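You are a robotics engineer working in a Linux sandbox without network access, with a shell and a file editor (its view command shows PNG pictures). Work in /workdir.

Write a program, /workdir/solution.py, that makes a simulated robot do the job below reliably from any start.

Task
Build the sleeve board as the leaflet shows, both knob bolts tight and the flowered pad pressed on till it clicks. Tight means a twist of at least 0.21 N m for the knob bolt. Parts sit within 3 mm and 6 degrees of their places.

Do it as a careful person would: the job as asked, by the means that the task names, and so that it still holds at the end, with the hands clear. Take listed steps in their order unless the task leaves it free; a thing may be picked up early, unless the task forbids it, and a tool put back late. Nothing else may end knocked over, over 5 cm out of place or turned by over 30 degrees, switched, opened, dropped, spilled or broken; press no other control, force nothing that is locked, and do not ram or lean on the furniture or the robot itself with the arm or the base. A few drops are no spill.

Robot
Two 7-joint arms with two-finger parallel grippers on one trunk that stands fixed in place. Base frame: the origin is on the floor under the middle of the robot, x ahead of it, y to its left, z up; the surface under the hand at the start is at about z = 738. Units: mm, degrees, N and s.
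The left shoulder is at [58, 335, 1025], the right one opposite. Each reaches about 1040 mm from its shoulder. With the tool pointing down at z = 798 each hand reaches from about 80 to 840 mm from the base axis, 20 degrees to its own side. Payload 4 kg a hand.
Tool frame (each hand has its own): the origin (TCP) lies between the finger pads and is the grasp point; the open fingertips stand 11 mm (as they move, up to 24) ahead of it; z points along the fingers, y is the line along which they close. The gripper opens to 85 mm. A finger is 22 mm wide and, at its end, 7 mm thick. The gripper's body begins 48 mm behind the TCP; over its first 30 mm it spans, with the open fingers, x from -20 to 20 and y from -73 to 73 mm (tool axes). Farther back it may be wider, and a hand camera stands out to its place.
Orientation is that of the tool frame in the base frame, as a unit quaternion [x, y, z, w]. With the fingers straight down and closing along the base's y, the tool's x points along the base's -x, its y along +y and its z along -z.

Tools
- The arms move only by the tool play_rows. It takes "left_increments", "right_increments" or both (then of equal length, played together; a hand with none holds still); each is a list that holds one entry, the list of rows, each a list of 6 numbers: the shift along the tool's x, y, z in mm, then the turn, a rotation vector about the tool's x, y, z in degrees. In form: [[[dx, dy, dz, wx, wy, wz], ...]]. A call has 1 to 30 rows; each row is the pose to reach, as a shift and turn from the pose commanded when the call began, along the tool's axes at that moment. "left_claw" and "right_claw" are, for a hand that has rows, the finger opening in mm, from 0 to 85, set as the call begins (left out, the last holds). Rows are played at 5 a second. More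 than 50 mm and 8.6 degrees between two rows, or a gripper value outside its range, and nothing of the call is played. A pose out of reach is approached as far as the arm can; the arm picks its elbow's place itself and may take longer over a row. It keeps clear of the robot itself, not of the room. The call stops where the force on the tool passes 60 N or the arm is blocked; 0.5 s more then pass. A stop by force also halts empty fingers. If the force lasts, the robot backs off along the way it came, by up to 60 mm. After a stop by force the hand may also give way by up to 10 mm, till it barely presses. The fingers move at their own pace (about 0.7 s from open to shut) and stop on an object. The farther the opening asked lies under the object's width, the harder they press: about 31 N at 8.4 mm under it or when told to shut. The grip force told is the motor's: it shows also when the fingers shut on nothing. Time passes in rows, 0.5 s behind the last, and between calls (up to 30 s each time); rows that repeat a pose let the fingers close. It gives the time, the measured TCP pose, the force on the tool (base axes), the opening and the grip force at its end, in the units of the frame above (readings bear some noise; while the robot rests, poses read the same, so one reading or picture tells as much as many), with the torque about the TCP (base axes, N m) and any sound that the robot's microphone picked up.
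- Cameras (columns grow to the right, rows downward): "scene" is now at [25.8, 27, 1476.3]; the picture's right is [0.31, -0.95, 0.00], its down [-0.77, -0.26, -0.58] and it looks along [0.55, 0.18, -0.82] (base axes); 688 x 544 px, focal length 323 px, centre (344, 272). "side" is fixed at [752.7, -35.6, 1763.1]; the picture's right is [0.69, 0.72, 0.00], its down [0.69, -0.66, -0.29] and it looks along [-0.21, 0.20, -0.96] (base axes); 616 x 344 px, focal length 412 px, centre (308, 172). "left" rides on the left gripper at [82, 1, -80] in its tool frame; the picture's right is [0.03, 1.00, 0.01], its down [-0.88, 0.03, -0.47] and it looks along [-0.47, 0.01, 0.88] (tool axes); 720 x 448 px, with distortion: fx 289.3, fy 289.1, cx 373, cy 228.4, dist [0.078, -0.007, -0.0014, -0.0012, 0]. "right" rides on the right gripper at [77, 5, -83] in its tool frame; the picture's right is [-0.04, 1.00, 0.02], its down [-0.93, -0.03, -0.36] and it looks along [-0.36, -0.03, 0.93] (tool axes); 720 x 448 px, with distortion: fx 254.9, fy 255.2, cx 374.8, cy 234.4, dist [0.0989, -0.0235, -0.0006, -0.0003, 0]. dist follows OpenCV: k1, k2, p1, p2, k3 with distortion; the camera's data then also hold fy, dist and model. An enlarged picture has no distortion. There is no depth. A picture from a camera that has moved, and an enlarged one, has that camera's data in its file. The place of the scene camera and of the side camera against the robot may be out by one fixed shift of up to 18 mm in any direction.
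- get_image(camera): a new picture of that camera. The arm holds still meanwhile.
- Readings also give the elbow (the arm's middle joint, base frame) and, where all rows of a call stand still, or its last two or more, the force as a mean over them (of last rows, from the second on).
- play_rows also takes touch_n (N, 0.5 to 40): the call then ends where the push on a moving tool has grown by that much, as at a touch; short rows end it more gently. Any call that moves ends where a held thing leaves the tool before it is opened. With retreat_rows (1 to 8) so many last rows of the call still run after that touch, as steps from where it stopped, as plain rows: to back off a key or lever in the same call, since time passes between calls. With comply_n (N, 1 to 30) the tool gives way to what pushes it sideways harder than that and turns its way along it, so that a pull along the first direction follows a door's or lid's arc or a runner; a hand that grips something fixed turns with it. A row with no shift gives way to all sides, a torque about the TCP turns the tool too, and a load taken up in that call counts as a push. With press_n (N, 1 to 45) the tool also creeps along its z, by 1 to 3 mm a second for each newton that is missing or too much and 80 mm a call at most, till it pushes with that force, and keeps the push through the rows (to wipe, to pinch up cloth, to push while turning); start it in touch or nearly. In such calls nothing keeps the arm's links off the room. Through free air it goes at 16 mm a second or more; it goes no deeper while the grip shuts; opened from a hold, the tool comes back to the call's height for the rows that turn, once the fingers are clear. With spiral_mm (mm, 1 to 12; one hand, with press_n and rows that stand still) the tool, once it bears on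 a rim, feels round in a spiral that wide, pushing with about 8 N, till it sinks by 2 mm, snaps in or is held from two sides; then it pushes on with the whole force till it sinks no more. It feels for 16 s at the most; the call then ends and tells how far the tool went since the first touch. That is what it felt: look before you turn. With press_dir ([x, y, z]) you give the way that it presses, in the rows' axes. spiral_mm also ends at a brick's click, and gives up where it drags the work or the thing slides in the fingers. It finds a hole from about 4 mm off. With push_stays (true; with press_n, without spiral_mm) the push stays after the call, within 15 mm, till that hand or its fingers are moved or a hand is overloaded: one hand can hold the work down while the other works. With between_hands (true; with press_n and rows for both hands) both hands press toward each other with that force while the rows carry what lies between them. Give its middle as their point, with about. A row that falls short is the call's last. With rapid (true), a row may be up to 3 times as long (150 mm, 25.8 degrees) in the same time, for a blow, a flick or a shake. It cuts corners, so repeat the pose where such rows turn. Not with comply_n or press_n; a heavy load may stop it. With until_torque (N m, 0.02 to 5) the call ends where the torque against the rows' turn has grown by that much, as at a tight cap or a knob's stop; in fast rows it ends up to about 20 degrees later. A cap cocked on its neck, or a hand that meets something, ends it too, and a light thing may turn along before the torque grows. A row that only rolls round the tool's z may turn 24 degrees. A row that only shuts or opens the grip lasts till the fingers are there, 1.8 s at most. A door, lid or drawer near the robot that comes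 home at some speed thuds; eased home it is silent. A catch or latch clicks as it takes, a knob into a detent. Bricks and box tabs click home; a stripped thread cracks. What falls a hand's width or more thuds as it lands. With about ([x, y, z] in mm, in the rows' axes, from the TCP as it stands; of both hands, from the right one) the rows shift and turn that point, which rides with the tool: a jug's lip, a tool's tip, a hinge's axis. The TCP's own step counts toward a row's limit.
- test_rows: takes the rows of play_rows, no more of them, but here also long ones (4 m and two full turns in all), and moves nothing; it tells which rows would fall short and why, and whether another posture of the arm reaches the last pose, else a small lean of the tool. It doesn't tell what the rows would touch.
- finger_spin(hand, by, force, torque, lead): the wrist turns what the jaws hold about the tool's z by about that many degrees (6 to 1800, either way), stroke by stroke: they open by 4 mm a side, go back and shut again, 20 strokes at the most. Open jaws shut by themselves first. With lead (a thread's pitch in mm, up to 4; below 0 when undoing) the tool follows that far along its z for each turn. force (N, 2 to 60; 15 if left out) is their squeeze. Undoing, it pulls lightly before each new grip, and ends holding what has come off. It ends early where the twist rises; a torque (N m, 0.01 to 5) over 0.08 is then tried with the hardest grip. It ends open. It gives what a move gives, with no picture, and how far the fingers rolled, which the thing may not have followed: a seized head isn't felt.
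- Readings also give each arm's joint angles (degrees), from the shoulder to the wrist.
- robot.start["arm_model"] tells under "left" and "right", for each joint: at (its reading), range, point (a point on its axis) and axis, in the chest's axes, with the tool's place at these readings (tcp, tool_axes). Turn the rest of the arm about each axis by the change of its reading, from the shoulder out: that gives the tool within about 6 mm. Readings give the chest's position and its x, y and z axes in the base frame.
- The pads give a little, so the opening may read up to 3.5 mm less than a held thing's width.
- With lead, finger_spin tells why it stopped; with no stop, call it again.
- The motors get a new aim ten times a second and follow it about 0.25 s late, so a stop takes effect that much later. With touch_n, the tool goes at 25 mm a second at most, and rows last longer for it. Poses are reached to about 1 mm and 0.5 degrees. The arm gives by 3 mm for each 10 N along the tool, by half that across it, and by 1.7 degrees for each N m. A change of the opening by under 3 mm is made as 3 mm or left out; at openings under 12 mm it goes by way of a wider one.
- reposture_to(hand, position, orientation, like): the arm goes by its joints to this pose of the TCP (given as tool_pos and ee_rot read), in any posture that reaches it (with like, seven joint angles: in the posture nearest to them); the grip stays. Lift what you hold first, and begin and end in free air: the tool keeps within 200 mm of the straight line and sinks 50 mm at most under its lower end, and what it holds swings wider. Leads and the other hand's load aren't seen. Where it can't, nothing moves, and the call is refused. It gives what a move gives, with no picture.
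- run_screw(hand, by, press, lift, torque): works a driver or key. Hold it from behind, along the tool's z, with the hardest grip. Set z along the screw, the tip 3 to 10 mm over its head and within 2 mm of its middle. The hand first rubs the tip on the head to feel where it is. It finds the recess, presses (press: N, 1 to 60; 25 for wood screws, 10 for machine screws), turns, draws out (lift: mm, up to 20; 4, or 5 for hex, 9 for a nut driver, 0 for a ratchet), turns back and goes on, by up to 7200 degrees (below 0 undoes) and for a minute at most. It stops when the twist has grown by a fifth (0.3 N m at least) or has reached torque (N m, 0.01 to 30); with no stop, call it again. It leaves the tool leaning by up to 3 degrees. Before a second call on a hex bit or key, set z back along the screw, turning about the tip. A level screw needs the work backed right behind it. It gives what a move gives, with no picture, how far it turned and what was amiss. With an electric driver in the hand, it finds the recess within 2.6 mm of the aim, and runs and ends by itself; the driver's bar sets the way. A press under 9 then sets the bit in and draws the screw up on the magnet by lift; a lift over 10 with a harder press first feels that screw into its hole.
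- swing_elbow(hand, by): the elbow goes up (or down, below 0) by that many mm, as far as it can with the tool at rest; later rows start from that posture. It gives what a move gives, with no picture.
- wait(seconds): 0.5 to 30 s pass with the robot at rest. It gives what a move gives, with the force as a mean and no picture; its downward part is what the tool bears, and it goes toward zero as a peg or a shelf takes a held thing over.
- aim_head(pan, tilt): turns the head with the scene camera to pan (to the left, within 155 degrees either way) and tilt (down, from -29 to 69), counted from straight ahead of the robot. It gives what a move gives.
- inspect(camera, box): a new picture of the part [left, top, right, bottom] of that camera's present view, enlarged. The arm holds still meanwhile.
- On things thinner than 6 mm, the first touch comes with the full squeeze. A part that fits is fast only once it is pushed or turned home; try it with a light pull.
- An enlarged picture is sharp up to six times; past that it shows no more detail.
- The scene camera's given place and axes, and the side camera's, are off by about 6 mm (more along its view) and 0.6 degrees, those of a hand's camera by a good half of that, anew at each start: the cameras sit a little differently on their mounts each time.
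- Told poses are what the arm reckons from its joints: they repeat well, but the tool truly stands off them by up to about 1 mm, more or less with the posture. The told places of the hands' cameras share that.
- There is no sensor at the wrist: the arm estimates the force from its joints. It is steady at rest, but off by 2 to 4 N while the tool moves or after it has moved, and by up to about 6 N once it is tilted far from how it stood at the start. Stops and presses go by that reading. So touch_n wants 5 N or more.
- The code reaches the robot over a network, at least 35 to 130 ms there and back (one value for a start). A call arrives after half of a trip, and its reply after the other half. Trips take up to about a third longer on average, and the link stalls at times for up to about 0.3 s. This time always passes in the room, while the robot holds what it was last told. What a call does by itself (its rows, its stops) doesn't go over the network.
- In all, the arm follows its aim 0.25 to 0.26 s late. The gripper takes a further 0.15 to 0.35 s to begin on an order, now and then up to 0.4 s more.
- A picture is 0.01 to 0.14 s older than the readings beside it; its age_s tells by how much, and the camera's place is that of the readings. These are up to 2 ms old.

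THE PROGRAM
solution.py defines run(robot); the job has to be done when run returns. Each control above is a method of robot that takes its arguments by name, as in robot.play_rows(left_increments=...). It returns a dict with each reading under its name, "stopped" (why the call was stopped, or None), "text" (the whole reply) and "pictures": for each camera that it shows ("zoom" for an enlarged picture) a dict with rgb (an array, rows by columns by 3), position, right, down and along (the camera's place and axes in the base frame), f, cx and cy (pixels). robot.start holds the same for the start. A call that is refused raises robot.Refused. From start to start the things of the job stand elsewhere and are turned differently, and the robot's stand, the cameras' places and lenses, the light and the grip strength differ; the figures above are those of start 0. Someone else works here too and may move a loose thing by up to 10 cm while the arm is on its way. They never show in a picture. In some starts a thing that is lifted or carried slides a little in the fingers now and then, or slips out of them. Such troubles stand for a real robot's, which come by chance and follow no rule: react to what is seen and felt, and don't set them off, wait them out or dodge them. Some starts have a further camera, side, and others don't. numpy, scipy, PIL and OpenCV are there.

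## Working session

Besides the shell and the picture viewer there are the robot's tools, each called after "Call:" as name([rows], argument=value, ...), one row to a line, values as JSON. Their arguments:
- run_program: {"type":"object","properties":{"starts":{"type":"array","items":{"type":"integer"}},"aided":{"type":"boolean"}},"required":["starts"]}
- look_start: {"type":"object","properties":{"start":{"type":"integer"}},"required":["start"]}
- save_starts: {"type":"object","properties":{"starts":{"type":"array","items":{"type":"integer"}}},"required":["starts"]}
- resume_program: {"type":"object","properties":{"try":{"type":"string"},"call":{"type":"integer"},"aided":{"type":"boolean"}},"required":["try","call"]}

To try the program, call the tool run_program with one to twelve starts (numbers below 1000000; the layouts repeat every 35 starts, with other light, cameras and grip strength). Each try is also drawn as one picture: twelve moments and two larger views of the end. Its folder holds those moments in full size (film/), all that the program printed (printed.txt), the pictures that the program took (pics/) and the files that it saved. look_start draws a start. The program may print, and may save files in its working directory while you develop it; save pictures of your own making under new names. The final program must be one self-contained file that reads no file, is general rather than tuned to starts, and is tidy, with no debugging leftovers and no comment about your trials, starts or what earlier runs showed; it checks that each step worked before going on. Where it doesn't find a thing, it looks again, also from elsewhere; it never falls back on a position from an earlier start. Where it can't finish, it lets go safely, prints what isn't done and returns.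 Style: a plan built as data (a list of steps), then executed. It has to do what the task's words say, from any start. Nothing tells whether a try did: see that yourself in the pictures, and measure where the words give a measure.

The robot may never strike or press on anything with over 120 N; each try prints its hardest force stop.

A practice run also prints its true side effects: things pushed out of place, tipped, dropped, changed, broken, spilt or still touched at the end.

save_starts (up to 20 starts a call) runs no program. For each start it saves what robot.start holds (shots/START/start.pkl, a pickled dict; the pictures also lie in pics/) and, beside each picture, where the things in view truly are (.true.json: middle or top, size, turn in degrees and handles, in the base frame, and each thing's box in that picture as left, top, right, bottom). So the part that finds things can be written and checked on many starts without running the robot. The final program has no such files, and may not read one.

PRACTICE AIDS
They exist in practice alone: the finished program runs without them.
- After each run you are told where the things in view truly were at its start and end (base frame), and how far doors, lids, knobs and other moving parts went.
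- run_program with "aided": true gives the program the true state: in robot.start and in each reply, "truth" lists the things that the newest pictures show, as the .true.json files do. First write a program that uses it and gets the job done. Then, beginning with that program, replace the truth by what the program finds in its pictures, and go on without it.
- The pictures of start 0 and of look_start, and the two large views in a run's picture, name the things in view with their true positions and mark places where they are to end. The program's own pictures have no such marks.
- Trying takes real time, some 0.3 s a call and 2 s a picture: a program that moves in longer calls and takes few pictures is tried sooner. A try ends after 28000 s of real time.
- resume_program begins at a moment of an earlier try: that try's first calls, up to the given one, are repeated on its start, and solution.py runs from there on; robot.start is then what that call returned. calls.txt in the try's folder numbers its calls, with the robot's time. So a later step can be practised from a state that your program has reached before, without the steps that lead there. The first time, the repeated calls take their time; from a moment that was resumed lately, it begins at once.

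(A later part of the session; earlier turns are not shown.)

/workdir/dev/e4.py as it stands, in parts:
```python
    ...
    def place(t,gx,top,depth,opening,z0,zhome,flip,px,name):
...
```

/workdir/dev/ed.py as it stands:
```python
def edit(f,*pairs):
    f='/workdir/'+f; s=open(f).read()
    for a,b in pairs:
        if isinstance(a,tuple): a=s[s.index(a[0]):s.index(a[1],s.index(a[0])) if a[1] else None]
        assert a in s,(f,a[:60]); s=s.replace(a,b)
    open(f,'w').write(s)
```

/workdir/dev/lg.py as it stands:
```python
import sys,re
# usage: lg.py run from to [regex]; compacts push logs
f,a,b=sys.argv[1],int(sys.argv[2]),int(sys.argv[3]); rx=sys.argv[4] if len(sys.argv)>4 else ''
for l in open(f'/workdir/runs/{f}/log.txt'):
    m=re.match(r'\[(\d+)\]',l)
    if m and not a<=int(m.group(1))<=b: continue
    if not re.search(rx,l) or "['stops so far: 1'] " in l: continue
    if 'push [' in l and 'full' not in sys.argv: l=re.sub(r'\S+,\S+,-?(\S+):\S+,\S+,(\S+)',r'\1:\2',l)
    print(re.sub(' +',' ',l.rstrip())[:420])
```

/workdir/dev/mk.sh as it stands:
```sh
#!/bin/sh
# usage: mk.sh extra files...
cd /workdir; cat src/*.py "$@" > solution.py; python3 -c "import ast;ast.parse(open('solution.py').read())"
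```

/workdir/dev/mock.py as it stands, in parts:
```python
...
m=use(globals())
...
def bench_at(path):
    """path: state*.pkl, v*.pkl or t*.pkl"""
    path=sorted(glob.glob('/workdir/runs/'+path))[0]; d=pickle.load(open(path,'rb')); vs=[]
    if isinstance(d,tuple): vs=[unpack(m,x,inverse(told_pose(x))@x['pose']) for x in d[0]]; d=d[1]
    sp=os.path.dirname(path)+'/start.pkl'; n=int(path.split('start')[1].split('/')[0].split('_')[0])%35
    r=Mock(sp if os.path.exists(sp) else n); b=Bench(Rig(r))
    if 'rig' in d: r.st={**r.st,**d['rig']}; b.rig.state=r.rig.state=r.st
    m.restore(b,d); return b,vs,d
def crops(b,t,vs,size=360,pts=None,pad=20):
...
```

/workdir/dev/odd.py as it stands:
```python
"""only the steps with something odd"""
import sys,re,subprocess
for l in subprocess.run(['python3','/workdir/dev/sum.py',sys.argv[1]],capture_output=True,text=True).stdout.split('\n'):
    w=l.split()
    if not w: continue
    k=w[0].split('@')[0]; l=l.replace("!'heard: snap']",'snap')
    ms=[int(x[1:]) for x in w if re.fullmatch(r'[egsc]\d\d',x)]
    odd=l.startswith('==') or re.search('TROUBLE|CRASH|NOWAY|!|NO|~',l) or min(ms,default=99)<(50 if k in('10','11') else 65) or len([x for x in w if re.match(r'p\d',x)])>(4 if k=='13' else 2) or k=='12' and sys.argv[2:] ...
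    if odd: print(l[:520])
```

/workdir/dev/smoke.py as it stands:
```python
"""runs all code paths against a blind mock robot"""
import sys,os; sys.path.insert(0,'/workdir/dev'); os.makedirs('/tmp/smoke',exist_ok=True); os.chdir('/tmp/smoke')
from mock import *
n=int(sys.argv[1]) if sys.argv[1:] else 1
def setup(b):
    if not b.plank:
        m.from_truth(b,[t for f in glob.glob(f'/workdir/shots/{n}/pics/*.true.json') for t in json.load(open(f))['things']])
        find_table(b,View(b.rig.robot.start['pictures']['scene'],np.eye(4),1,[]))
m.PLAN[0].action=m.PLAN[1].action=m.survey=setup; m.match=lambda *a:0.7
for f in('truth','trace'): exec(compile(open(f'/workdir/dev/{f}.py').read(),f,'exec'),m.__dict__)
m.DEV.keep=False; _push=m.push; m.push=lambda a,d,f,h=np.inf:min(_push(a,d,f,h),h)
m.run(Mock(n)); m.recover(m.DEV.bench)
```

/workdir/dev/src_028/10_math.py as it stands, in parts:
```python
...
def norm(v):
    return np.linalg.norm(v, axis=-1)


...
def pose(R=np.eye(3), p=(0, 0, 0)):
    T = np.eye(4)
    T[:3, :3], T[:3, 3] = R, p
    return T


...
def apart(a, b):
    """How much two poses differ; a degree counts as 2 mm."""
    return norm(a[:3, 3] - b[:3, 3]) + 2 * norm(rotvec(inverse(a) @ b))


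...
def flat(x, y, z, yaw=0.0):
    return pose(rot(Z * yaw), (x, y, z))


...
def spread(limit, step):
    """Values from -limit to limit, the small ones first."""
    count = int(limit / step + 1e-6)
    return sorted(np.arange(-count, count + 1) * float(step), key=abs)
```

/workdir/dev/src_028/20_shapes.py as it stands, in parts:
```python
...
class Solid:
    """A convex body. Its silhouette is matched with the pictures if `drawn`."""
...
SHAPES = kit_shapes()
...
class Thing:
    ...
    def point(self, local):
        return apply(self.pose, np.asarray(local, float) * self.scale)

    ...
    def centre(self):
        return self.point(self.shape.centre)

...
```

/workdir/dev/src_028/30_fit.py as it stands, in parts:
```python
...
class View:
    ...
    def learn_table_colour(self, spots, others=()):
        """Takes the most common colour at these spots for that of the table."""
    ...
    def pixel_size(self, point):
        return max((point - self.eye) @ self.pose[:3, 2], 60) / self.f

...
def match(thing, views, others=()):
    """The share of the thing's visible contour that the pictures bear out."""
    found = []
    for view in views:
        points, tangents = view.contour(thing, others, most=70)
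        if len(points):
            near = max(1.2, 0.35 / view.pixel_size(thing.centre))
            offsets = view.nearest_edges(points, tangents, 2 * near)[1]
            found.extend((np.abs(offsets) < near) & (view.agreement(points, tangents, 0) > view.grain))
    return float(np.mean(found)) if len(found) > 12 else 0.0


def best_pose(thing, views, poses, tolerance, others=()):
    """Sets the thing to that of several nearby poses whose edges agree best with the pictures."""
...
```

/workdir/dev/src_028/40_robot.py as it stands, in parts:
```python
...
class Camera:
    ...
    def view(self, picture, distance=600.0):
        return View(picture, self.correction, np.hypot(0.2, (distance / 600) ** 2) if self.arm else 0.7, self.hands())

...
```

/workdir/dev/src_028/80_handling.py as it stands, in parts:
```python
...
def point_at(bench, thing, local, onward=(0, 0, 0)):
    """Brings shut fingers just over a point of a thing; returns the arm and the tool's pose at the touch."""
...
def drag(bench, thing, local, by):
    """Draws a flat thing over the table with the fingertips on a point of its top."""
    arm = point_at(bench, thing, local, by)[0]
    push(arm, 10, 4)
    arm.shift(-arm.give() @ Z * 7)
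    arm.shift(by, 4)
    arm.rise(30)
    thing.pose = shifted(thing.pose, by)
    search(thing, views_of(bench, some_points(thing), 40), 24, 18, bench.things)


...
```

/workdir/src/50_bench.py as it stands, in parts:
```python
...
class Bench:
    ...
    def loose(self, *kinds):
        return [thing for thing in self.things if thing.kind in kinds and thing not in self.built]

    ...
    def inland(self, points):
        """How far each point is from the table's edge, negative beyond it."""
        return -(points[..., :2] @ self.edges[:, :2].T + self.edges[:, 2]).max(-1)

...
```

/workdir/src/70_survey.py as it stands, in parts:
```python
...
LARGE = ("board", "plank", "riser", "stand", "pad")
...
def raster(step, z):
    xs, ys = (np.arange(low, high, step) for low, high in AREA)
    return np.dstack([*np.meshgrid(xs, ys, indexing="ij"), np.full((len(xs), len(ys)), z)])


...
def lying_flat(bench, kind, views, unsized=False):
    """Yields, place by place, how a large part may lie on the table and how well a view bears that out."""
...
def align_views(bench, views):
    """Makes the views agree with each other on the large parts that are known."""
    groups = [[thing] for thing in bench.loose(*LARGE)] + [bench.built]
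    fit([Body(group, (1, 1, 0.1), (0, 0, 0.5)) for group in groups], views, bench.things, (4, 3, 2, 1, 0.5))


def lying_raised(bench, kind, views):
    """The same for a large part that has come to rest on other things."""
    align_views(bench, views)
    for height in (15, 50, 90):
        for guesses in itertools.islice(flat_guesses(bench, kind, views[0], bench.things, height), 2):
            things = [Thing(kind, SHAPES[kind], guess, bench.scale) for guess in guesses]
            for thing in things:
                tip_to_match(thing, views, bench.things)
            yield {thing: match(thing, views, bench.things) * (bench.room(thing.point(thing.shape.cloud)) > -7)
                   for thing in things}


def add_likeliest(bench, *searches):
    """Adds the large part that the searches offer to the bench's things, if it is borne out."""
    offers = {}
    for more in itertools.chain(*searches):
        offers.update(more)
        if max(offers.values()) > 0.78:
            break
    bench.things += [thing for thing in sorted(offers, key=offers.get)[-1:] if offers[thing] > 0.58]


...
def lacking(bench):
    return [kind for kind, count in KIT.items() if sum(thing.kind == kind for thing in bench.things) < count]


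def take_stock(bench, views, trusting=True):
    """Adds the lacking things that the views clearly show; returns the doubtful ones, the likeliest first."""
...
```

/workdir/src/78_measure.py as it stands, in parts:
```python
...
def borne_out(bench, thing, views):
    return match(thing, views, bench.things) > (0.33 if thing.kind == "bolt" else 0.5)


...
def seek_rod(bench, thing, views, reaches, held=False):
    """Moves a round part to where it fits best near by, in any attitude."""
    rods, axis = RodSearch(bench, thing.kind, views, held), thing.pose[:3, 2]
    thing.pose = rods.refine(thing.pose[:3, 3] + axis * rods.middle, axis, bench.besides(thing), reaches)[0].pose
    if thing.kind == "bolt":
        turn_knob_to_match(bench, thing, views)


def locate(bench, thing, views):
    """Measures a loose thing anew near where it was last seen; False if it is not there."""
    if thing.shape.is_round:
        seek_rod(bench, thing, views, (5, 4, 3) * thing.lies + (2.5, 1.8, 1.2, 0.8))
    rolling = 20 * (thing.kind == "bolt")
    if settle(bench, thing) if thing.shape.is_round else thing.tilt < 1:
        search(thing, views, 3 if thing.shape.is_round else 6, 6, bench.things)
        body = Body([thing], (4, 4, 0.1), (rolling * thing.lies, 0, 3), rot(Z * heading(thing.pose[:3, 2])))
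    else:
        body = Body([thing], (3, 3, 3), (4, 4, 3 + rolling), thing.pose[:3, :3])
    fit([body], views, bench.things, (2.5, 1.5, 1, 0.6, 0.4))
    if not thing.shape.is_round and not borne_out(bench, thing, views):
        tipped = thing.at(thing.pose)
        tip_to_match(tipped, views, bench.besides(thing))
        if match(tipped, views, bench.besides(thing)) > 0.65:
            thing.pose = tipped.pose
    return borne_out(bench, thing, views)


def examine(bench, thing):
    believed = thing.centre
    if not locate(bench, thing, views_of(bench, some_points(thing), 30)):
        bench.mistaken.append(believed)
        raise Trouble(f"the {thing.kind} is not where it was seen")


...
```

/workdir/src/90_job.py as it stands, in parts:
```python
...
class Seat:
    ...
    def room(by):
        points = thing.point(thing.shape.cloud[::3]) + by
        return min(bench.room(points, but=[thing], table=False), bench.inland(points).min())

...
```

View /tmp/o.png

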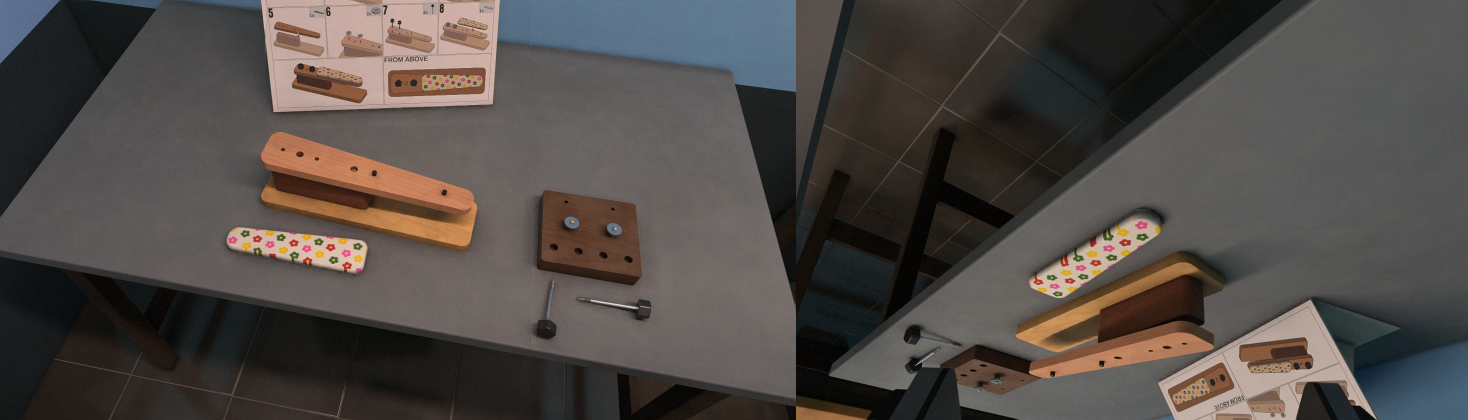

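```bash
cd /workdir && sed -n '/^def make_shapes/,/^SHAPES/p' src/20_shapes.py | head -60; grep -n "def \|^SHAPES" src/20_shapes.py; cat > /tmp/q.py <<'E'
from mock import *
rows=[]
for p,c,y in (('030_start186/stock0483*',(484.7,177.4),84.3),('026_start109/stock0076*',None,None)):
    b,vs,d=bench_at(p)
    if c is None:
        take_stock(b,vs); t=b.loose('pad')[0]
    else:
        align_views(b,vs)
        t=Thing('pad',SHAPES['pad'],flat(0,0,b.level,y),b.scale); t.pose[:2,3]+=c-t.centre[:2]
    print([round(match(t,[v],b.things),2) for v in vs],[round(v.grain,2) for v in vs])
    rows.append(crops(b,t,vs[:1],700)[230:470])
cv2.imwrite('/tmp/o.png',np.hstack(rows))
E
dev/py /tmp/q.py
```

```text
15:def circle(x, y, r, corners=24):
21:def outline(x0, x1, w0, w1, r0, r1, inset=0.0):
32:def at_height(xy, z):
36:def prism(xy, z0, z1):
40:def lathed(profile, x=0.0, y=0.0):
44:def box(xs, ys, zs):
51:    def __init__(self, corners, drawn=True):
57:    def heights(self, points):
60:    def hides(self, eye, points, skin):
76:    def __init__(self, solids, rings=(), is_round=False):
84:    def cloud(self):
97:def holes(places, r, z, y=0.0):
101:def kit_shapes():
132:SHAPES = kit_shapes()
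142:    def point(self, local):
145:    def local(self, points):
149:    def centre(self):
153:    def tilt(self):
157:    def lies(self):
160:    def at(self, new_pose):
163:    def distance(self, points):
173:    def hides(self, eye, points, skin):
178:def fingertip(opening):
183:def hand_boxes(opening, camera):
199:def hand_points(opening, camera):
[0.43, 0.49, 0.63] [0.17, 0.17, 0.09]
[0.0, 0.0, 0.0] [0.13, 0.13, 0.09]
```

View /tmp/o.png

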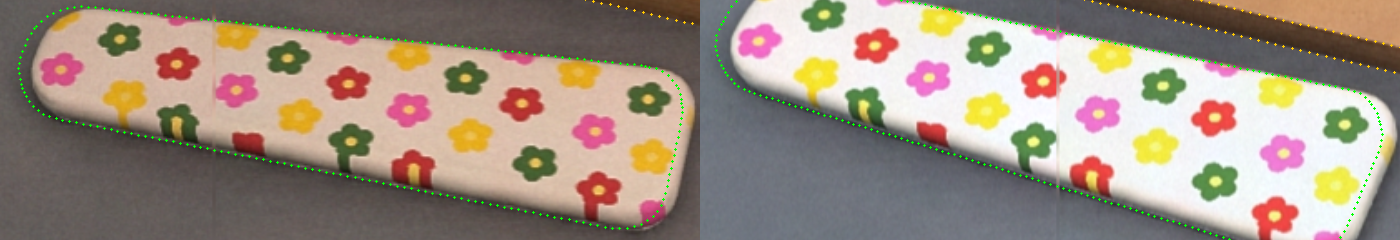

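```bash
cd /workdir && sed -n 72,135p src/20_shapes.py; cat > /tmp/e.py <<'E'
from ed import edit
edit('src/30_fit.py',('near = max(1.2, 0.35 / view.pixel_size(thing.centre))','near = max(1.2, thing.shape.softness / view.pixel_size(thing.centre))'))
edit('src/70_survey.py',
('''            yield {thing: match(thing, views, bench.things) * (bench.room(thing.point(thing.shape.cloud)) > -7)
                   for thing in things}
''','''            yield {thing: match(thing, views, bench.things) for thing in things}
'''),
('''        offers.update(more)
''','''        offers.update({thing: quality * (bench.room(thing.point(thing.shape.cloud)) > -9) for thing, quality in more.items()})
'''))
E
dev/py /tmp/e.py
```

```text
class Shape:
    """Solids, and rings: sharp edges that lie on their upper faces."""

    def __init__(self, solids, rings=(), is_round=False):
        self.solids, self.rings, self.is_round = solids, rings, is_round
        corners = np.vstack([solid.corners for solid in solids])
        self.low, self.high = corners.min(0), corners.max(0)
        self.centre = (self.low + self.high) / 2 * (Z if is_round else 1)
        self.radius = norm(corners - self.centre).max()

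    def cloud(self):
        """Points spread over the surface."""
        spacing = np.clip(self.radius / 25, 3, 12)
        points = []
        for solid in self.solids:
            for a, b, c in solid.corners[ConvexHull(solid.corners).simplices]:
                count = int(max(norm(b - a), norm(c - a), norm(c - b)) / spacing) + 1
                i, j = np.triu_indices(count + 1)
                points.append(a + np.outer(i / count, b - a) + np.outer(1 - j / count, c - a))
        points = np.vstack(points)
        return points[np.unique((points / spacing).round(), axis=0, return_index=True)[1]]


def holes(places, r, z, y=0.0):
    return [at_height(circle(x, y, r), z) for x in places]


def kit_shapes():
    plank = outline(-40, 340, 100.35, 100.35, 15, 15)
    riser = outline(-22, 155.9, 43.7, 43.7, 11.2, 11.2)
    board = outline(-30, 330, 76, 42.2, 18, 18)
    stand = outline(-80, 80, 150, 150, 5, 5)
    pad = [at_height(outline(*PAD_ENDS, 64.6, 41.7, 15.3, 18.8, inset), z)
           for z, inset in ((0, 0), (4, 0), (11.4, 0), (13.9, 0.5), (16.1, 1.9), (17.5, 4.1), (PAD_H, 6.6))]
    stud = ((BOARD_H, 3.75), (BOARD_H + STUD_H - 1.3, 3.75), (BOARD_H + STUD_H - 0.3, 2.75))
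    lobes = circle(0, 0, 1, 40) * (KNOB_R - 1.2 + 1.2 * np.cos(np.arange(40) * np.pi / 4))[:, None]
    knob = np.vstack([prism(lobes, SHAFT_L, SHAFT_L + KNOB_H - 1.2), at_height(0.92 * lobes, SHAFT_L + KNOB_H)])
    return {
        "plank": Shape([Solid(prism(plank, 0, PLANK_H))],
                       [at_height(plank, PLANK_H), *holes(DOWEL_HOLES, 6.15, PLANK_H),
                        *holes(BOLT_HOLES, 5.7, PLANK_H), *holes(BOLT_HOLES, 3.25, PLANK_H)]),
        "riser": Shape([Solid(prism(riser, 0.4, RISER_H - 0.4))],
                       holes(DOWEL_HOLES, 6.45, RISER_H - 0.4) + holes(BOLT_HOLES, 3.8, RISER_H - 0.4)),
        "board": Shape([Solid(prism(board, 0, BOARD_H))] + [Solid(lathed(stud, x)) for x in STUDS],
                       [at_height(board, BOARD_H), *holes(DOWEL_HOLES, 6.15, BOARD_H),
                        *holes(BOLT_HOLES, 3.5, BOARD_H)]),
        "pad": Shape([Solid(np.vstack(pad[1:])), Solid(np.vstack(pad[:2]), False)]),
        "stand": Shape([Solid(prism(stand, 0, 30))]
                       + [Solid(lathed(((30, 6), (z, 6)), x, y), False) for x, y, z in WASHER_POSTS],
                       holes((-60, -20, 20, 60), 6.75, 30, -45) + holes((-35, 35), 3.45, 30, 50.4)),
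        "dowel": Shape([Solid(lathed(((0, 4.6), (1.5, 5.9), (DOWEL_H - 1.5, 5.9), (DOWEL_H, 4.6))))],
                       is_round=True),
        "washer": Shape([Solid(lathed(((0, 12), (WASHER_H, 12))))],
                        holes([0], 12, WASHER_H) + holes([0], 3.35, WASHER_H), True),
        "bolt": Shape([Solid(lathed(((0, 2.3), (0.8, 2.85), (SHAFT_L, 2.85)))), Solid(knob)], is_round=True),
    }


SHAPES = kit_shapes()


@dataclass(eq=False)
```

```bash
cd /workdir && cat > /tmp/e.py <<'E'
from ed import edit
edit('src/20_shapes.py',('''    """Solids, and rings: sharp edges that lie on their upper faces."""

    def __init__(self, solids, rings=(), is_round=False):
        self.solids, self.rings, self.is_round = solids, rings, is_round
''','''    """Solids, and rings: sharp edges on their upper faces. Edges show within `softness` of their place."""

    def __init__(self, solids, rings=(), is_round=False, softness=0.35):
        self.solids, self.rings, self.is_round, self.softness = solids, rings, is_round, softness
'''),('Solid(np.vstack(pad[:2]), False)]),','Solid(np.vstack(pad[:2]), False)], softness=1.3),'))
E
dev/py /tmp/e.py; cat > /tmp/q.py <<'E'
from mock import *
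for path in sorted(glob.glob('/workdir/runs/0[23][5680]*/stock00[67]*.pkl'))[int(sys.argv[1])::2]:
    rel=path.split('runs/')[1]
    if rel<'025': continue
    b,vs,d=bench_at(rel)
    spots = raster(20, b.level)
    for view in vs: view.learn_table_colour(spots[b.inland(spots) > 10], b.things)
    for k in LARGE[:-1]:
        if k in lacking(b): add_likeliest(b,lying_flat(b,k,vs))
    ts=[t for o in lying_flat(b,'pad',vs[:1]) for t in o]; out=[]
    for s in (0.35,1.0,1.4,1.8):
        SHAPES['pad'].softness=s
        q=np.array([match(t,vs[:1],b.things) for t in ts]); i=q.argmax()
        out.append('%d %.2f/%.2f'%(i,q[i],max([x for x,t in zip(q,ts) if apart(t.pose,ts[i].pose)>8])))
    print(rel[9:12],' | '.join(out),flush=True)
E
(timeout 570 dev/py /tmp/q.py 0 > /tmp/a.txt 2>&1 &  timeout 570 dev/py /tmp/q.py 1 > /tmp/b.txt 2>&1; wait); cat /tmp/a.txt /tmp/b.txt
```

```text
105 0 0.84/0.71 | 0 0.86/0.73 | 0 0.94/0.69 | 0 0.99/0.67
107 0 0.87/0.49 | 0 0.91/0.54 | 0 0.90/0.66 | 0 0.94/0.71
108 0 0.84/0.49 | 0 0.89/0.51 | 0 0.90/0.56 | 0 0.93/0.71
112 0 0.99/0.59 | 0 1.00/0.66 | 0 1.00/0.56 | 0 1.00/0.60
122 0 0.84/0.50 | 0 0.87/0.63 | 0 0.89/0.71 | 0 0.93/0.67
110 0 0.86/0.60 | 0 0.87/0.60 | 0 0.91/0.66 | 0 0.91/0.69
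134 0 0.91/0.61 | 0 0.91/0.61 | 0 0.99/0.63 | 0 1.00/0.67
154 0 0.93/0.53 | 0 0.96/0.61 | 0 0.97/0.64 | 0 0.97/0.73
175 0 0.76/0.61 | 0 0.81/0.66 | 0 0.90/0.54 | 0 0.89/0.60
183 0 0.94/0.51 | 0 0.93/0.63 | 0 0.97/0.66 | 0 0.99/0.70
185 0 0.80/0.54 | 0 0.83/0.56 | 0 0.86/0.61 | 0 0.90/0.67
106 0 0.89/0.66 | 0 0.91/0.67 | 0 0.96/0.69 | 0 0.99/0.70
114 0 0.87/0.53 | 0 0.93/0.63 | 0 0.97/0.66 | 0 0.97/0.67
109 2 0.66/0.63 | 0 0.70/0.66 | 0 0.74/0.70 | 0 0.84/0.63
119 0 0.93/0.47 | 0 0.96/0.60 | 0 0.97/0.66 | 0 0.97/0.71
125 0 0.80/0.69 | 0 0.86/0.74 | 0 0.90/0.79 | 0 0.90/0.79
131 5 0.69/0.60 | 5 0.73/0.66 | 5 0.79/0.77 | 0 0.99/0.77
136 0 0.99/0.60 | 0 1.00/0.60 | 0 0.99/0.67 | 0 1.00/0.67
157 0 0.83/0.54 | 0 0.84/0.57 | 0 0.90/0.57 | 0 0.90/0.60
181 0 0.90/0.61 | 0 0.94/0.63 | 0 1.00/0.67 | 0 1.00/0.74
184 0 0.84/0.57 | 0 0.97/0.63 | 0 0.99/0.66 | 0 0.99/0.63
186 0 0.56/0.47 | 0 0.60/0.49 | 0 0.67/0.53 | 0 0.69/0.56
```

```bash
cd /workdir && sed -i 's/softness=1.3/softness=1.8/' src/20_shapes.py && for k in pad bolt washer dowel riser board; do for w in locate measure_grip measure_seated; do echo $k $w $(cat runs/0{25,28,30}_*/log.txt | grep "$w $k" | grep -o " m[0-9.]*" | sort | head -7 | tr -d '\n'); done; done
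```

```text
pad locate m0.80 m0.81 m0.81 m0.84 m0.84 m0.88 m0.88
pad measure_grip m m m m m m m
pad measure_seated m m m m m m m
bolt locate m0.18 m0.47 m0.50 m0.53 m0.55 m0.55 m0.57
bolt measure_grip m m m m m m m
bolt measure_seated m m m m m m m
washer locate m0.73 m0.76 m0.77 m0.83 m0.83 m0.84 m0.84
washer measure_grip m m m m m m m
washer measure_seated m m m m m m m
dowel locate m0.74 m0.75 m0.75 m0.82 m0.88 m0.88 m0.89
dowel measure_grip m m m m m m m
dowel measure_seated m m m m m m m
riser locate m0.92 m0.96 m0.96 m0.96 m0.96 m0.97 m0.97
riser measure_grip m m m m m m m
riser measure_seated m m m m m m m
board locate m0.93 m0.93 m0.96 m0.96 m0.97 m0.97 m0.97
board measure_grip m m m m m m m
board measure_seated m m m m m m m
```

```bash
cd /workdir && for k in pad bolt washer dowel riser board; do for w in measure_grip measure_seated; do echo $k $w $(cat runs/0{25,28,30}_*/log.txt | grep "$w $k" | grep -o " m[01][0-9.]*" | sort | head -9 | tr -d '\n'); done; done; grep -H "locate bolt" runs/0{25,28,30}_*/log.txt | grep -E " m0\.[0-5]" | cut -c6-130
```

```text
pad measure_grip m0.74 m0.78 m0.78 m0.79 m0.80 m0.80 m0.80 m0.81 m0.81
pad measure_seated m0.76 m0.79 m0.79 m0.81 m0.81 m0.83 m0.85 m0.85 m0.86
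bolt measure_grip m0.63 m0.65 m0.65 m0.66 m0.66 m0.67 m0.70 m0.70 m0.72
bolt measure_seated m0.30 m0.35 m0.39 m0.40 m0.43 m0.44 m0.44 m0.49 m0.54
washer measure_grip m0.70 m0.81 m0.81 m0.83 m0.83 m0.85 m0.85 m0.85 m0.85
washer measure_seated m0.90 m0.90 m0.90 m0.90 m0.91 m0.92 m0.92 m0.93 m0.93
dowel measure_grip m0.66 m0.68 m0.69 m0.72 m0.72 m0.75 m0.77 m0.78 m0.78
dowel measure_seated m0.67 m0.74 m0.75 m0.80 m0.83 m0.83 m0.84 m0.84 m0.85
riser measure_grip m0.85 m0.91 m0.91 m0.91 m0.91 m0.92 m0.92 m0.92 m0.92
riser measure_seated m0.91 m0.91 m0.93 m0.94 m0.95 m0.96 m0.96 m0.97 m0.97
board measure_grip m0.91 m0.94 m0.95 m0.97 m0.97 m0.97 m0.97 m0.97 m0.97
board measure_seated m0.19 m0.21 m0.22 m0.23 m0.28 m0.28 m0.91 m0.92 m0.93
028_start110/log.txt:[522]   locate bolt[ 468.8 -284.6  755.8] y-105.3 t82.2  m0.57 0.50 0.46 0.70
028_start154/log.txt:[532]   locate bolt[ 410.3 -484.5  740.5] y97.5 t82.2  m0.55 0.55
028_start157/log.txt:[118]   locate bolt[794.9 346.5 787. ] y-0.0 t133.1  m0.18 0.09 0.13 0.32
028_start157/log.txt:[590]   locate bolt[ 706.3 -362.6  748.7] y174.6 t82.2  m0.57 0.42 0.44 0.67
030_start175/log.txt:[512]   locate bolt[488.5 -98.6 747.1] y-87.9 t82.3  m0.55 0.57 0.43 0.61
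030_start181/log.txt:[684]   locate bolt[648.4  59.6 749.6] y-90.4 t81.9  m0.58 0.00 0.73 0.47
030_start183/log.txt:[585]   locate bolt[387.1 -90.6 753.4] y40.5 t82.1  m0.50 0.63 0.59 0.28
030_start185/log.txt:[586]   locate bolt[ 613.2 -376.   759. ] y-1.3 t82.2  m0.58 0.50 0.00 0.72
030_start185/log.txt:[602]   locate bolt[ 555.  -419.8  759. ] y-114.4 t82.2  m0.47 0.61 0.22 0.41
030_start186/log.txt:[692]   locate bolt[ 419.  -325.1  755.1] y-100.6 t82.3  m0.53 0.46 0.43 0.63
```

```bash
cd /workdir && cat > /tmp/e.py <<'E'
from ed import edit
edit('src/78_measure.py',
('> (0.33 if thing.kind == "bolt" else 0.5)','> {"bolt": 0.33, "pad": 0.58}.get(thing.kind, 0.5)'),
('''        seek_rod(bench, thing, views, (5, 4, 3) * thing.lies + (2.5, 1.8, 1.2, 0.8))
''','''        seek_rod(bench, thing, views, (5, 4, 3) * thing.lies + (2.5, 1.8, 1.2, 0.8))
    else:
        best_pose(thing, views, [thing.pose @ pose(p=X * along) for along in spread(60, 2)], 3, bench.things)
'''))
edit('src/80_handling.py',('''    arm = point_at(bench, thing, local, by)[0]
''','''    examine(bench, thing)
    arm = point_at(bench, thing, local, by)[0]
'''))
E
dev/py /tmp/e.py; cat > dev/located.py <<'E'
from mock import *
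import re,time
rng=np.random.default_rng(0)
for r in sorted(glob.glob('/workdir/runs/'+sys.argv[1]+'*')):
    o=[]; seen=set()
    for l in open(r+'/log.txt'):
        x=re.match(r'\[(\d+)\]\s+locate (\w+)\[(.*?)\] y\S+ t(\S+)\s+m(\S+)',l)
        if x and x[2] in sys.argv[2] and x[1] not in seen:
            seen.add(x[1])
            b,vs,d=bench_at(r[14:]+'/v%04d.pkl'%int(x[1])); c=np.array(x[3].split(),float)
            t=min(b.loose(x[2]),key=lambda t:norm(t.centre-c)); t.pose=t.pose@pose(p=X*rng.uniform(-1,1)*float(sys.argv[3]))
            ok=locate(b,t,vs); q=match(t,vs,b.things)
            o.append('%s%s%s>%.2f%s(%.1f)'%(t.kind[:3],x[1],x[5][1:],q,'' if ok else 'NO',norm(t.centre-c)))
    if o: print(r[-3:],*o)
E
(timeout 570 dev/py dev/located.py 030 pad,riser,board 25 > /tmp/a.txt 2>&1 &  timeout 570 dev/py dev/located.py '02[58]' pad,riser,board 0 > /tmp/b.txt 2>&1; wait); cat /tmp/a.txt /tmp/b.txt
```

```text
175 ris198.98>0.98(0.0) boa386.99>0.99(0.1) pad717.92>0.90(0.0)
181 ris233.97>0.95(0.0) boa418.98>0.97(0.0) boa496.98>0.98(0.0) pad844.90>0.93(0.1)
183 ris200.98>0.97(0.0) boa401.98>0.98(0.0) pad725.88>0.94(0.1)
184 ris187.96>0.97(0.1) boa364.96>0.96(0.0) pad717.92>0.94(0.1)
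185 ris207.99>0.99(0.0) boa405.99>0.99(0.0) pad760.84>0.93(1.4)
186 ris209.96>0.96(0.0) boa418.93>0.93(0.1) boa487.97>0.96(0.1) boa557.97>0.96(0.1) pad927.81>0.90(0.0)
110 ris197.92>0.92(0.1) boa386.00>1.00(0.1) boa399.98>0.98(0.1) pad735.80>0.97(0.0)
131 ris193.99>0.99(0.1) boa397.00>1.00(0.1) pad795.89>0.96(0.0)
134 ris183.99>0.99(0.1) boa375.99>0.99(0.1) boa391.00>1.00(0.0) pad742.92>0.91(0.0)
136 ris183.98>0.98(0.0) boa364.98>0.99(0.1) pad675.92>0.96(0.0)
154 ris202.98>0.98(0.1) boa411.99>0.99(0.1) pad726.93>0.98(0.0) pad740.92>0.92(0.1)
157 ris266.97>0.97(0.1) boa464.99>0.99(0.1) pad784.91>0.94(0.0)
```

```bash
cd /workdir && python3 dev/smoke.py 4 | tail -3; grep -c CRASH /tmp/smoke/log.txt; dev/mk.sh dev/truth.py dev/trace.py; cp -r src dev/src_031
```

```text
The sleeve board is built.
0
```

Call:
run_program(starts=[187,188,190,191,193,194])

```text
start 187: the program ran to its end; ended at 1218 s after 737 calls; force stops 0; side effects: none; picture: runs/031_start187/film.png
truly, at the start (base frame, mm): base plank middle [541.0, 19.0, 749.0], turned -102.0 degrees; riser block middle [471.0, 420.0, 769.0], turned -107.0 degrees; tapered board middle [698.0, 103.0, 752.0], turned -113.0 degrees; dowel middle [476.0, 0.0, 760.0], turned -145.0 degrees; dowel middle [505.0, -11.0, 777.0], turned -140.0 degrees; dowel middle [571.0, -148.0, 760.0], turned 107.0 degrees; dowel middle [520.0, -122.0, 777.0], turned 51.0 degrees; washer middle [421.0, -327.0, 782.0], turned 93.0 degrees; washer middle [425.0, -392.0, 782.0], turned 76.0 degrees; flowered pad middle [401.0, 103.0, 749.0], turned -106.0 degrees; knob bolt middle [581.0, -221.0, 750.0], turned -124.0 degrees; knob bolt middle [574.0, -328.0, 750.0], turned -67.0 degrees; hardware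 stand middle [423.0, -360.0, 763.0], turned -87.0 degrees
truly, at the end (base frame, mm): base plank middle [539.0, 20.0, 749.0], turned -102.0 degrees; riser block middle [555.0, 97.0, 786.0], turned -101.0 degrees; tapered board middle [539.0, 21.0, 825.0], turned -102.0 degrees; dowel middle [544.0, 44.0, 808.0], turned -163.0 degrees; dowel middle [544.0, 43.0, 764.0], turned -122.0 degrees; dowel middle [561.0, 131.0, 808.0], turned 99.0 degrees; dowel middle [562.0, 130.0, 763.0], turned 58.0 degrees; washer middle [556.0, 103.0, 830.0], turned 91.0 degrees; washer middle [568.0, 158.0, 830.0], turned -131.0 degrees; flowered pad middle [528.0, -34.0, 838.0], turned -101.0 degrees; knob bolt middle [556.0, 103.0, 797.0], turned -98.0 degrees; knob bolt middle [567.0, 158.0, 797.0], turned -122.0 degrees; hardware stand middle [423.0, -360.0, 763.0], turned -87.0 degrees
The sleeve board is built.

start 188: the program ran to its end; ended at 2280 s after 1370 calls; force stops 0; side effects: none; picture: runs/031_start188/film.png
truly, at the start (base frame, mm): base plank middle [503.0, 54.0, 741.0], turned -99.0 degrees; riser block middle [586.0, 346.0, 762.0], turned 175.0 degrees; tapered board middle [654.0, -22.0, 744.0], turned -102.0 degrees; dowel middle [429.0, -393.0, 752.0], turned -106.0 degrees; dowel middle [488.0, -60.0, 769.0], turned -164.0 degrees; dowel middle [299.0, -229.0, 752.0], turned 4.0 degrees; dowel middle [306.0, -94.0, 752.0], turned -134.0 degrees; washer middle [411.0, -248.0, 775.0], turned 82.0 degrees; washer middle [406.0, -316.0, 775.0], turned 66.0 degrees; flowered pad middle [364.0, 201.0, 741.0], turned 85.0 degrees; knob bolt middle [362.0, 17.0, 742.0], turned -180.0 degrees; knob bolt middle [359.0,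 -97.0, 742.0], turned -111.0 degrees; hardware stand middle [408.0, -282.0, 756.0], turned -95.0 degrees; leaflet middle [864.0, 71.0, 872.0], turned -97.0 degrees
truly, at the end (base frame, mm): base plank middle [503.0, 56.0, 741.0], turned -99.0 degrees; riser block middle [515.0, 135.0, 779.0], turned -99.0 degrees; tapered board middle [502.0, 55.0, 820.0], turned -98.0 degrees; dowel middle [507.0, 80.0, 756.0], turned -79.0 degrees; dowel middle [520.0, 170.0, 756.0], turned -169.0 degrees; dowel middle [520.0, 170.0, 801.0], turned -121.0 degrees; washer middle [525.0, 199.0, 825.0], turned 69.0 degrees; washer middle [515.0, 142.0, 825.0], turned 66.0 degrees; flowered pad middle [364.0, 201.0, 741.0], turned 85.0 degrees; knob bolt middle [445.0, -28.0, 753.0], turned -31.0 degrees; knob bolt middle [524.0, 199.0, 796.0], turned -144.0 degrees
put the second knob bolt in: the bolt slipped out of the fingers
put the second knob bolt in: no bolt is to be seen
put the second knob bolt in: no bolt is to be seen
put the second knob bolt in: the bolt is not where it was seen
put the second knob bolt in: the fingers missed the bolt
put the second knob bolt in: the bolt is not where it was seen
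put the second knob bolt in: no hand can take the bolt as it lies
Not done: put the second knob bolt in; tighten both knob bolts; press the pad on till it clicks

start 190: the program ran to its end; ended at 1463 s after 874 calls; force stops 0; side effects: none; picture: runs/031_start190/film.png
truly, at the start (base frame, mm): base plank middle [500.0, -12.0, 757.0], turned -102.0 degrees; riser block middle [373.0, 34.0, 777.0], turned -115.0 degrees; tapered board middle [674.0, 52.0, 760.0], turned 76.0 degrees; dowel middle [405.0, -205.0, 767.0], turned -96.0 degrees; dowel middle [415.0, 297.0, 784.0], turned 162.0 degrees; dowel middle [404.0, 391.0, 784.0], turned 159.0 degrees; dowel middle [401.0, -114.0, 767.0], turned -8.0 degrees; washer middle [484.0, -262.0, 790.0], turned -124.0 degrees; washer middle [465.0, -326.0, 790.0], turned 78.0 degrees; flowered pad middle [394.0, 280.0, 757.0], turned 80.0 degrees; knob bolt middle [628.0, -344.0, 758.0], turned -106.0 degrees; knob bolt middle [358.0, -308.0, 758.0], turned -158.0 degrees; hardware stand middle [475.0, -294.0, 771.0], turned -106.0 degrees
truly, at the end (base frame, mm): base plank middle [499.0, -10.0, 757.0], turned -100.0 degrees; riser block middle [512.0, 67.0, 794.0], turned -101.0 degrees; tapered board middle [498.0, -11.0, 834.0], turned -101.0 degrees; dowel middle [519.0, 102.0, 771.0], turned 148.0 degrees; washer middle [514.0, 73.0, 839.0], turned -127.0 degrees; washer middle [524.0, 129.0, 839.0], turned 125.0 degrees; flowered pad middle [487.0, -67.0, 846.0], turned -101.0 degrees; knob bolt middle [524.0, 130.0, 805.0], turned 159.0 degrees; knob bolt middle [514.0, 74.0, 805.0], turned 1.0 degrees
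The sleeve board is built.

start 191: the program ran to its end; ended at 1850 s after 1153 calls; force stops 0; side effects: none; picture: runs/031_start191/film.png
truly, at the start (base frame, mm): base plank middle [398.0, 185.0, 742.0], turned -80.0 degrees; riser block middle [460.0, 561.0, 761.0], turned -61.0 degrees; tapered board middle [527.0, 287.0, 745.0], turned 93.0 degrees; dowel middle [317.0, 205.0, 752.0], turned 47.0 degrees; dowel middle [434.0, 189.0, 769.0], turned -66.0 degrees; dowel middle [450.0, -225.0, 752.0], turned 28.0 degrees; dowel middle [517.0, -263.0, 752.0], turned -37.0 degrees; washer middle [459.0, -94.0, 774.0], turned 88.0 degrees; washer middle [465.0, -160.0, 774.0], turned 118.0 degrees; flowered pad middle [307.0, 21.0, 742.0], turned -86.0 degrees; knob bolt middle [668.0, -228.0, 743.0], turned -76.0 degrees; knob bolt middle [414.0, -38.0, 743.0], turned -103.0 degrees; hardware stand middle [462.0, -127.0, 756.0], turned -84.0 degrees; leaflet middle [724.0, 311.0, 856.0], turned -84.0 degrees
truly, at the end (base frame, mm): 
press the first dowel into the plank: the dowel slipped out of the fingers
put the second knob bolt in: the bolt slipped out of the fingers
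put the second knob bolt in: the bolt is not where it was seen
put the second knob bolt in: no bolt is to be seen
put the second knob bolt in: the left arm could not follow its way
put the second knob bolt in: the bolt is not where it was seen
put the second knob bolt in: the left arm could not follow its way
put the second knob bolt in: the bolt is not where it was seen
Not done: put the second knob bolt in; tighten both knob bolts; press the pad on till it clicks

start 193: the program ran to its end; ended at 1356 s after 807 calls; force stops 0; side effects: none; picture: runs/031_start193/film.png
truly, at the start (base frame, mm): base plank middle [554.0, 152.0, 750.0], turned -98.0 degrees; riser block middle [668.0, 439.0, 771.0], turned 94.0 degrees; tapered board middle [688.0, 87.0, 753.0], turned -88.0 degrees; dowel middle [336.0, 76.0, 761.0], turned 130.0 degrees; dowel middle [390.0, -132.0, 761.0], turned 25.0 degrees; dowel middle [358.0, -259.0, 761.0], turned 63.0 degrees; dowel middle [589.0, -191.0, 761.0], turned 156.0 degrees; washer middle [488.0, -159.0, 784.0], turned -102.0 degrees; washer middle [474.0, -227.0, 784.0], turned -107.0 degrees; flowered pad middle [435.0, 215.0, 750.0], turned -106.0 degrees; knob bolt middle [393.0, -189.0, 767.0], turned -154.0 degrees; knob bolt middle [396.0, -21.0, 751.0], turned 159.0 degrees; hardware stand middle [481.0, -193.0, 765.0], turned -102.0 degrees
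truly, at the end (base frame, mm): base plank middle [555.0, 151.0, 750.0], turned -99.0 degrees; riser block middle [567.0, 232.0, 788.0], turned -98.0 degrees; tapered board middle [556.0, 151.0, 830.0], turned -98.0 degrees; dowel middle [573.0, 268.0, 765.0], turned 132.0 degrees; dowel middle [572.0, 268.0, 811.0], turned 37.0 degrees; dowel middle [559.0, 176.0, 765.0], turned 62.0 degrees; dowel middle [559.0, 176.0, 811.0], turned 157.0 degrees; washer middle [576.0, 298.0, 835.0], turned -102.0 degrees; washer middle [568.0, 239.0, 835.0], turned -108.0 degrees; flowered pad middle [548.0, 92.0, 843.0], turned -98.0 degrees; knob bolt middle [577.0, 298.0, 800.0], turned 62.0 degrees; knob bolt middle [568.0, 239.0, 800.0], turned 8.0 degrees
The sleeve board is built.

start 194: the program ran to its end; ended at 1509 s after 861 calls; force stops 0; side effects: none; picture: runs/031_start194/film.png
truly, at the start (base frame, mm): base plank middle [550.0, -59.0, 740.0], turned -86.0 degrees; riser block middle [436.0, 278.0, 760.0], turned 151.0 degrees; tapered board middle [683.0, 66.0, 743.0], turned -67.0 degrees; dowel middle [350.0, -84.0, 751.0], turned 4.0 degrees; dowel middle [683.0, -442.0, 751.0], turned 140.0 degrees; dowel middle [574.0, -253.0, 751.0], turned 82.0 degrees; dowel middle [383.0, -27.0, 768.0], turned 129.0 degrees; washer middle [569.0, -339.0, 773.0], turned -50.0 degrees; washer middle [585.0, -403.0, 773.0], turned -79.0 degrees; flowered pad middle [387.0, 63.0, 740.0], turned -93.0 degrees; knob bolt middle [439.0, -302.0, 741.0], turned -16.0 degrees; knob bolt middle [452.0, -160.0, 741.0], turned 174.0 degrees; hardware stand middle [577.0, -371.0, 755.0], turned -76.0 degrees
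truly, at the end (base frame, mm): base plank middle [547.0, -58.0, 740.0], turned -86.0 degrees; riser block middle [542.0, 20.0, 777.0], turned -85.0 degrees; tapered board middle [548.0, -58.0, 817.0], turned -86.0 degrees; dowel middle [540.0, 55.0, 799.0], turned 5.0 degrees; dowel middle [546.0, -34.0, 799.0], turned 83.0 degrees; dowel middle [539.0, 56.0, 755.0], turned 139.0 degrees; washer middle [541.0, 28.0, 822.0], turned -52.0 degrees; washer middle [538.0, 84.0, 822.0], turned -51.0 degrees; flowered pad middle [552.0, -115.0, 829.0], turned -86.0 degrees; knob bolt middle [537.0, 84.0, 788.0], turned -5.0 degrees; knob bolt middle [541.0, 27.0, 788.0], turned -54.0 degrees
The sleeve board is built.
```

```bash
cd /workdir && dev/py dev/odd.py 031 | cut -c1-420 | head -60
```

```text
== 031_start187
11@520 e88 ~bolR0.3/0 e69 bolR0.5/30 g80 g81 p6/5:1N p73/73:2N s83 0.8,4.6
== 031_start188
11@559 e69 ~bolR0.2/10 !'stopped in row 6 (right hand): the held thing left the t [574]TROUBLE the bolt slipped out of the fingers | bring fetch lay_aside set_down travel play 42.3 0.0 stock['bolt'] 1 e20 stock['bolt'] 1 e32 stock['bolt'] 4 e12 e19 stock['bolt'] 4 e25 stock['bolt'] 3 e10 e08 stock['bolt'] 3 e20 e25 stock['bolt'] 0 stock['bolt'] 4 e29 stock['bolt'] 4 e06 e03 s96 0.5,-0.1
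11@767 [767]TROUBLE no bolt is to be seen | bring fetch 85.0 84.8 stock['bolt'] 1 e25 stock['bolt'] 1 e27 stock['bolt'] 4 e18 e22 stock['bolt'] 4 e26 stock['bolt'] 3 e17 e22 stock['bolt'] 2 e24 e21 stock['bolt'] 0 stock['bolt'] 4 e21 e19 stock['bolt'] 1 e01 s95 0.5,-0.2
11@955 [955]TROUBLE no bolt is to be seen | bring fetch 85.0 84.8 stock['bolt'] 3 e29 e28 e15 stock['bolt'] 1 e20 stock['bolt'] 4 e29 e10 stock['bolt'] 4 stock['bolt'] 3 e08 e10 stock['bolt'] 3 e20 stock['bolt'] 1 stock['bolt'] 4 e20 e30 stock['bolt'] 2 e58 s97 0.5,-0.2
11@1150 e29 [1155]TROUBLE the bolt is not where it was seen | bring fetch lay_aside pick examine 60.5 84.8 stock['bolt'] 3 e26 e16 e16 stock['bolt'] 1 e56 s96 0.5,-0.2
11@1214 e36 [1225]TROUBLE the fingers missed the bolt | bring fetch lay_aside pick 85.0 0.0 stock['bolt'] 2 e24 e15 stock['bolt'] 2 e32 e16 stock['bolt'] 4 e12 e22 stock['bolt'] 3 e45 s90 0.3,-0.2
11@1326 e28 [1330]TROUBLE the bolt is not where it was seen | bring fetch lay_aside pick examine 60.5 85.0 stock['bolt'] 4 e35 s95 0.6,-0.4
11@1364 [1364]TROUBLE no hand can take the bolt as it lies | bring fetch 85.0 85.0 [1370]END cpu 657 pics 678
== 031_start190
3@123 e96 dowL0.0/0 g92 g79 p4/10:20N p2/8:19N p1/7:20N p1/7:20N g89 (d2) g93 p8/9:0N s90 0.2,-0.0 p3/9:20N =-0.4
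11@619 e62 ~bolR0.8/8 e76 bolL0.2/50 g88 g89 p4/4:0N p73/75:11N s91 1.6,9.9
== 031_start191
2@74 e92 dowL0.1/0 !'stopped in row 6 (left hand): the held thing left the to [86]TROUBLE the dowel slipped out of the fingers | press_in bring travel play 0.0 85.0 stock[] 0
4@230 e86 ~dowL2.3/15 e99 e99 risL0.0/0 g94 g89 p27/28:15N s95 0.0,0.0 p4/9:20N =-0.7
11@600 e82 ~bolR0.9/8 e54 bolL0.1/50 !'stopped in row 1 (left hand): the held thing left the to [633]TROUBLE the bolt slipped out of the fingers | bring travel play 0.0 29.2 stock['bolt'] 2 e28 e21 stock['bolt'] 0 stock['bolt'] 3 e39 s93 0.5,-0.1
11@702 e32 [706]TROUBLE the bolt is not where it was seen | bring fetch lay_aside pick examine 60.0 85.0 stock['bolt'] 1 e20 stock['bolt'] 0 stock['bolt'] 4 e16 e19 stock['bolt'] 3 e29 e19 stock['bolt'] 4 e21 e27 stock['bolt'] 4 e58 e22 stock['bolt'] 4 e21 e16 stock['bolt'] 2 e29 e22 s95 0.5,-0.4
11@888 [888]TROUBLE no bolt is to be seen | bring fetch 85.0 85.0 stock['bolt'] 2 e30 e17 stock['bolt'] 0 stock['bolt'] 4 !"left hand out of reach, approached as far as the arm can e16 !"left hand out of reach, approached as far as the arm can [958]TROUBLE the left arm could not follow its way | recover survey resolve closer_looks go_looking play 85.0 85.0 !"left hand out of reach, approached as far as the arm can st
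11@1022 e32 [1026]TROUBLE the bolt is not where it was seen | bring fetch lay_aside pick examine 60.0 85.0 stock['bolt'] 1 e18 stock['bolt'] 0 stock['bolt'] 4 !"left hand out of reach, approached as far as the arm can e19 !"left hand out of reach, approached as far as the arm can [1086]TROUBLE the left arm could not follow its way | recover survey resolve closer_looks go_looking play 85.0 85.0 !"left hand out of reac
11@1147 e23 [1151]TROUBLE the bolt is not where it was seen | bring fetch lay_aside pick examine 60.0 85.0 [1153]END cpu 496 pics 526
== 031_start193
11@564 e74 ~bolR0.2/10 e59 bolR0.1/40 g74 g79 p4/4:2N p78/78:2N s94 2.0,4.8
== 031_start194
10@535 e40 e74 bolL0.1/40 g79 (d2) g78 p5/5:2N p24/74:14N p56/52:4N s94 0.7,4.9
11@612 e71 ~bolR0.8/40 e66 bolR0.1/40 g62 g73 p4/4:-1N p75/75:0N s99 1.5,5.0
```

```bash
cd /workdir; ls runs/031_start188 | grep -E "stock" | head -12; ls runs/031_start191 | grep stock | head -12; dev/py dev/lg.py 031_start188 559 640 | cut -c1-200 | head -50
```

```text
stock0077.pkl
stock0598.pkl
stock0618.pkl
stock0635.pkl
stock0659.pkl
stock0678.pkl
stock0702.pkl
stock0721.pkl
stock0736.pkl
stock0754.pkl
stock0792.pkl
stock0811.pkl
stock0074.pkl
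stock0109.pkl
stock0657.pkl
stock0681.pkl
stock0694.pkl
stock0728.pkl
stock0745.pkl
stock0758.pkl
stock0790.pkl
stock0810.pkl
stock0834.pkl
stock0856.pkl
[559] measure_seated bolt[524.6 198.9 796. ] y17.6 t0.7 m0.93 0.96 0.90
[559] seated True [0.43 1.32 5.93]
[559] STEP 11 put the second knob bolt in cpu 89
[567] locate bolt[362.6 16.1 741.8] y-2.0 t82.1 m0.69 0.85 0.78 0.57
[573] picked bolt right cost 0.2 lean 10 open 28.3 of 27.9 F 29.0 {'makeshift': True}
[574] ! play_rows ['stopped in row 6 (right hand): the held thing left the tool; the commanded pose is now the measured one']
[574] TROUBLE the bolt slipped out of the fingers | bring fetch lay_aside set_down travel play 42.3 0.0
[574] RECOVER
[598] rod 0.32 bolt[1009.9 379.1 755.9] y-131.0 t66.8
[598] stock stand[ 407.8 -281.9 752.5] y-94.7 t0.1 pad[363.8 201.7 741.1] y84.7 t0.1 | lacking ['bolt'] 1
[604] locate bolt[1024.2 370. 752.3] y-124.0 t67.2 m0.20 0.21 0.10 0.46
[618] rod 0.34 bolt[ 720.5 -101. 756.1] y72.3 t100.5
[618] stock | lacking ['bolt'] 1
[623] locate bolt[731. -72.8 770.9] y67.1 t116.1 m0.32 0.31 0.47 0.18
[635] rod 0.49 bolt[393.8 125.4 758.6] y82.1 t66.0
[635] rod 0.47 bolt[559.4 70.1 770. ] y78.2 t43.9
[635] rod 0.46 bolt[560.8 79.8 764.4] y77.8 t52.7
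[635] rod 0.43 bolt[560.3 87.4 747.5] y81.3 t75.5
[635] stock | lacking ['bolt'] 4
```

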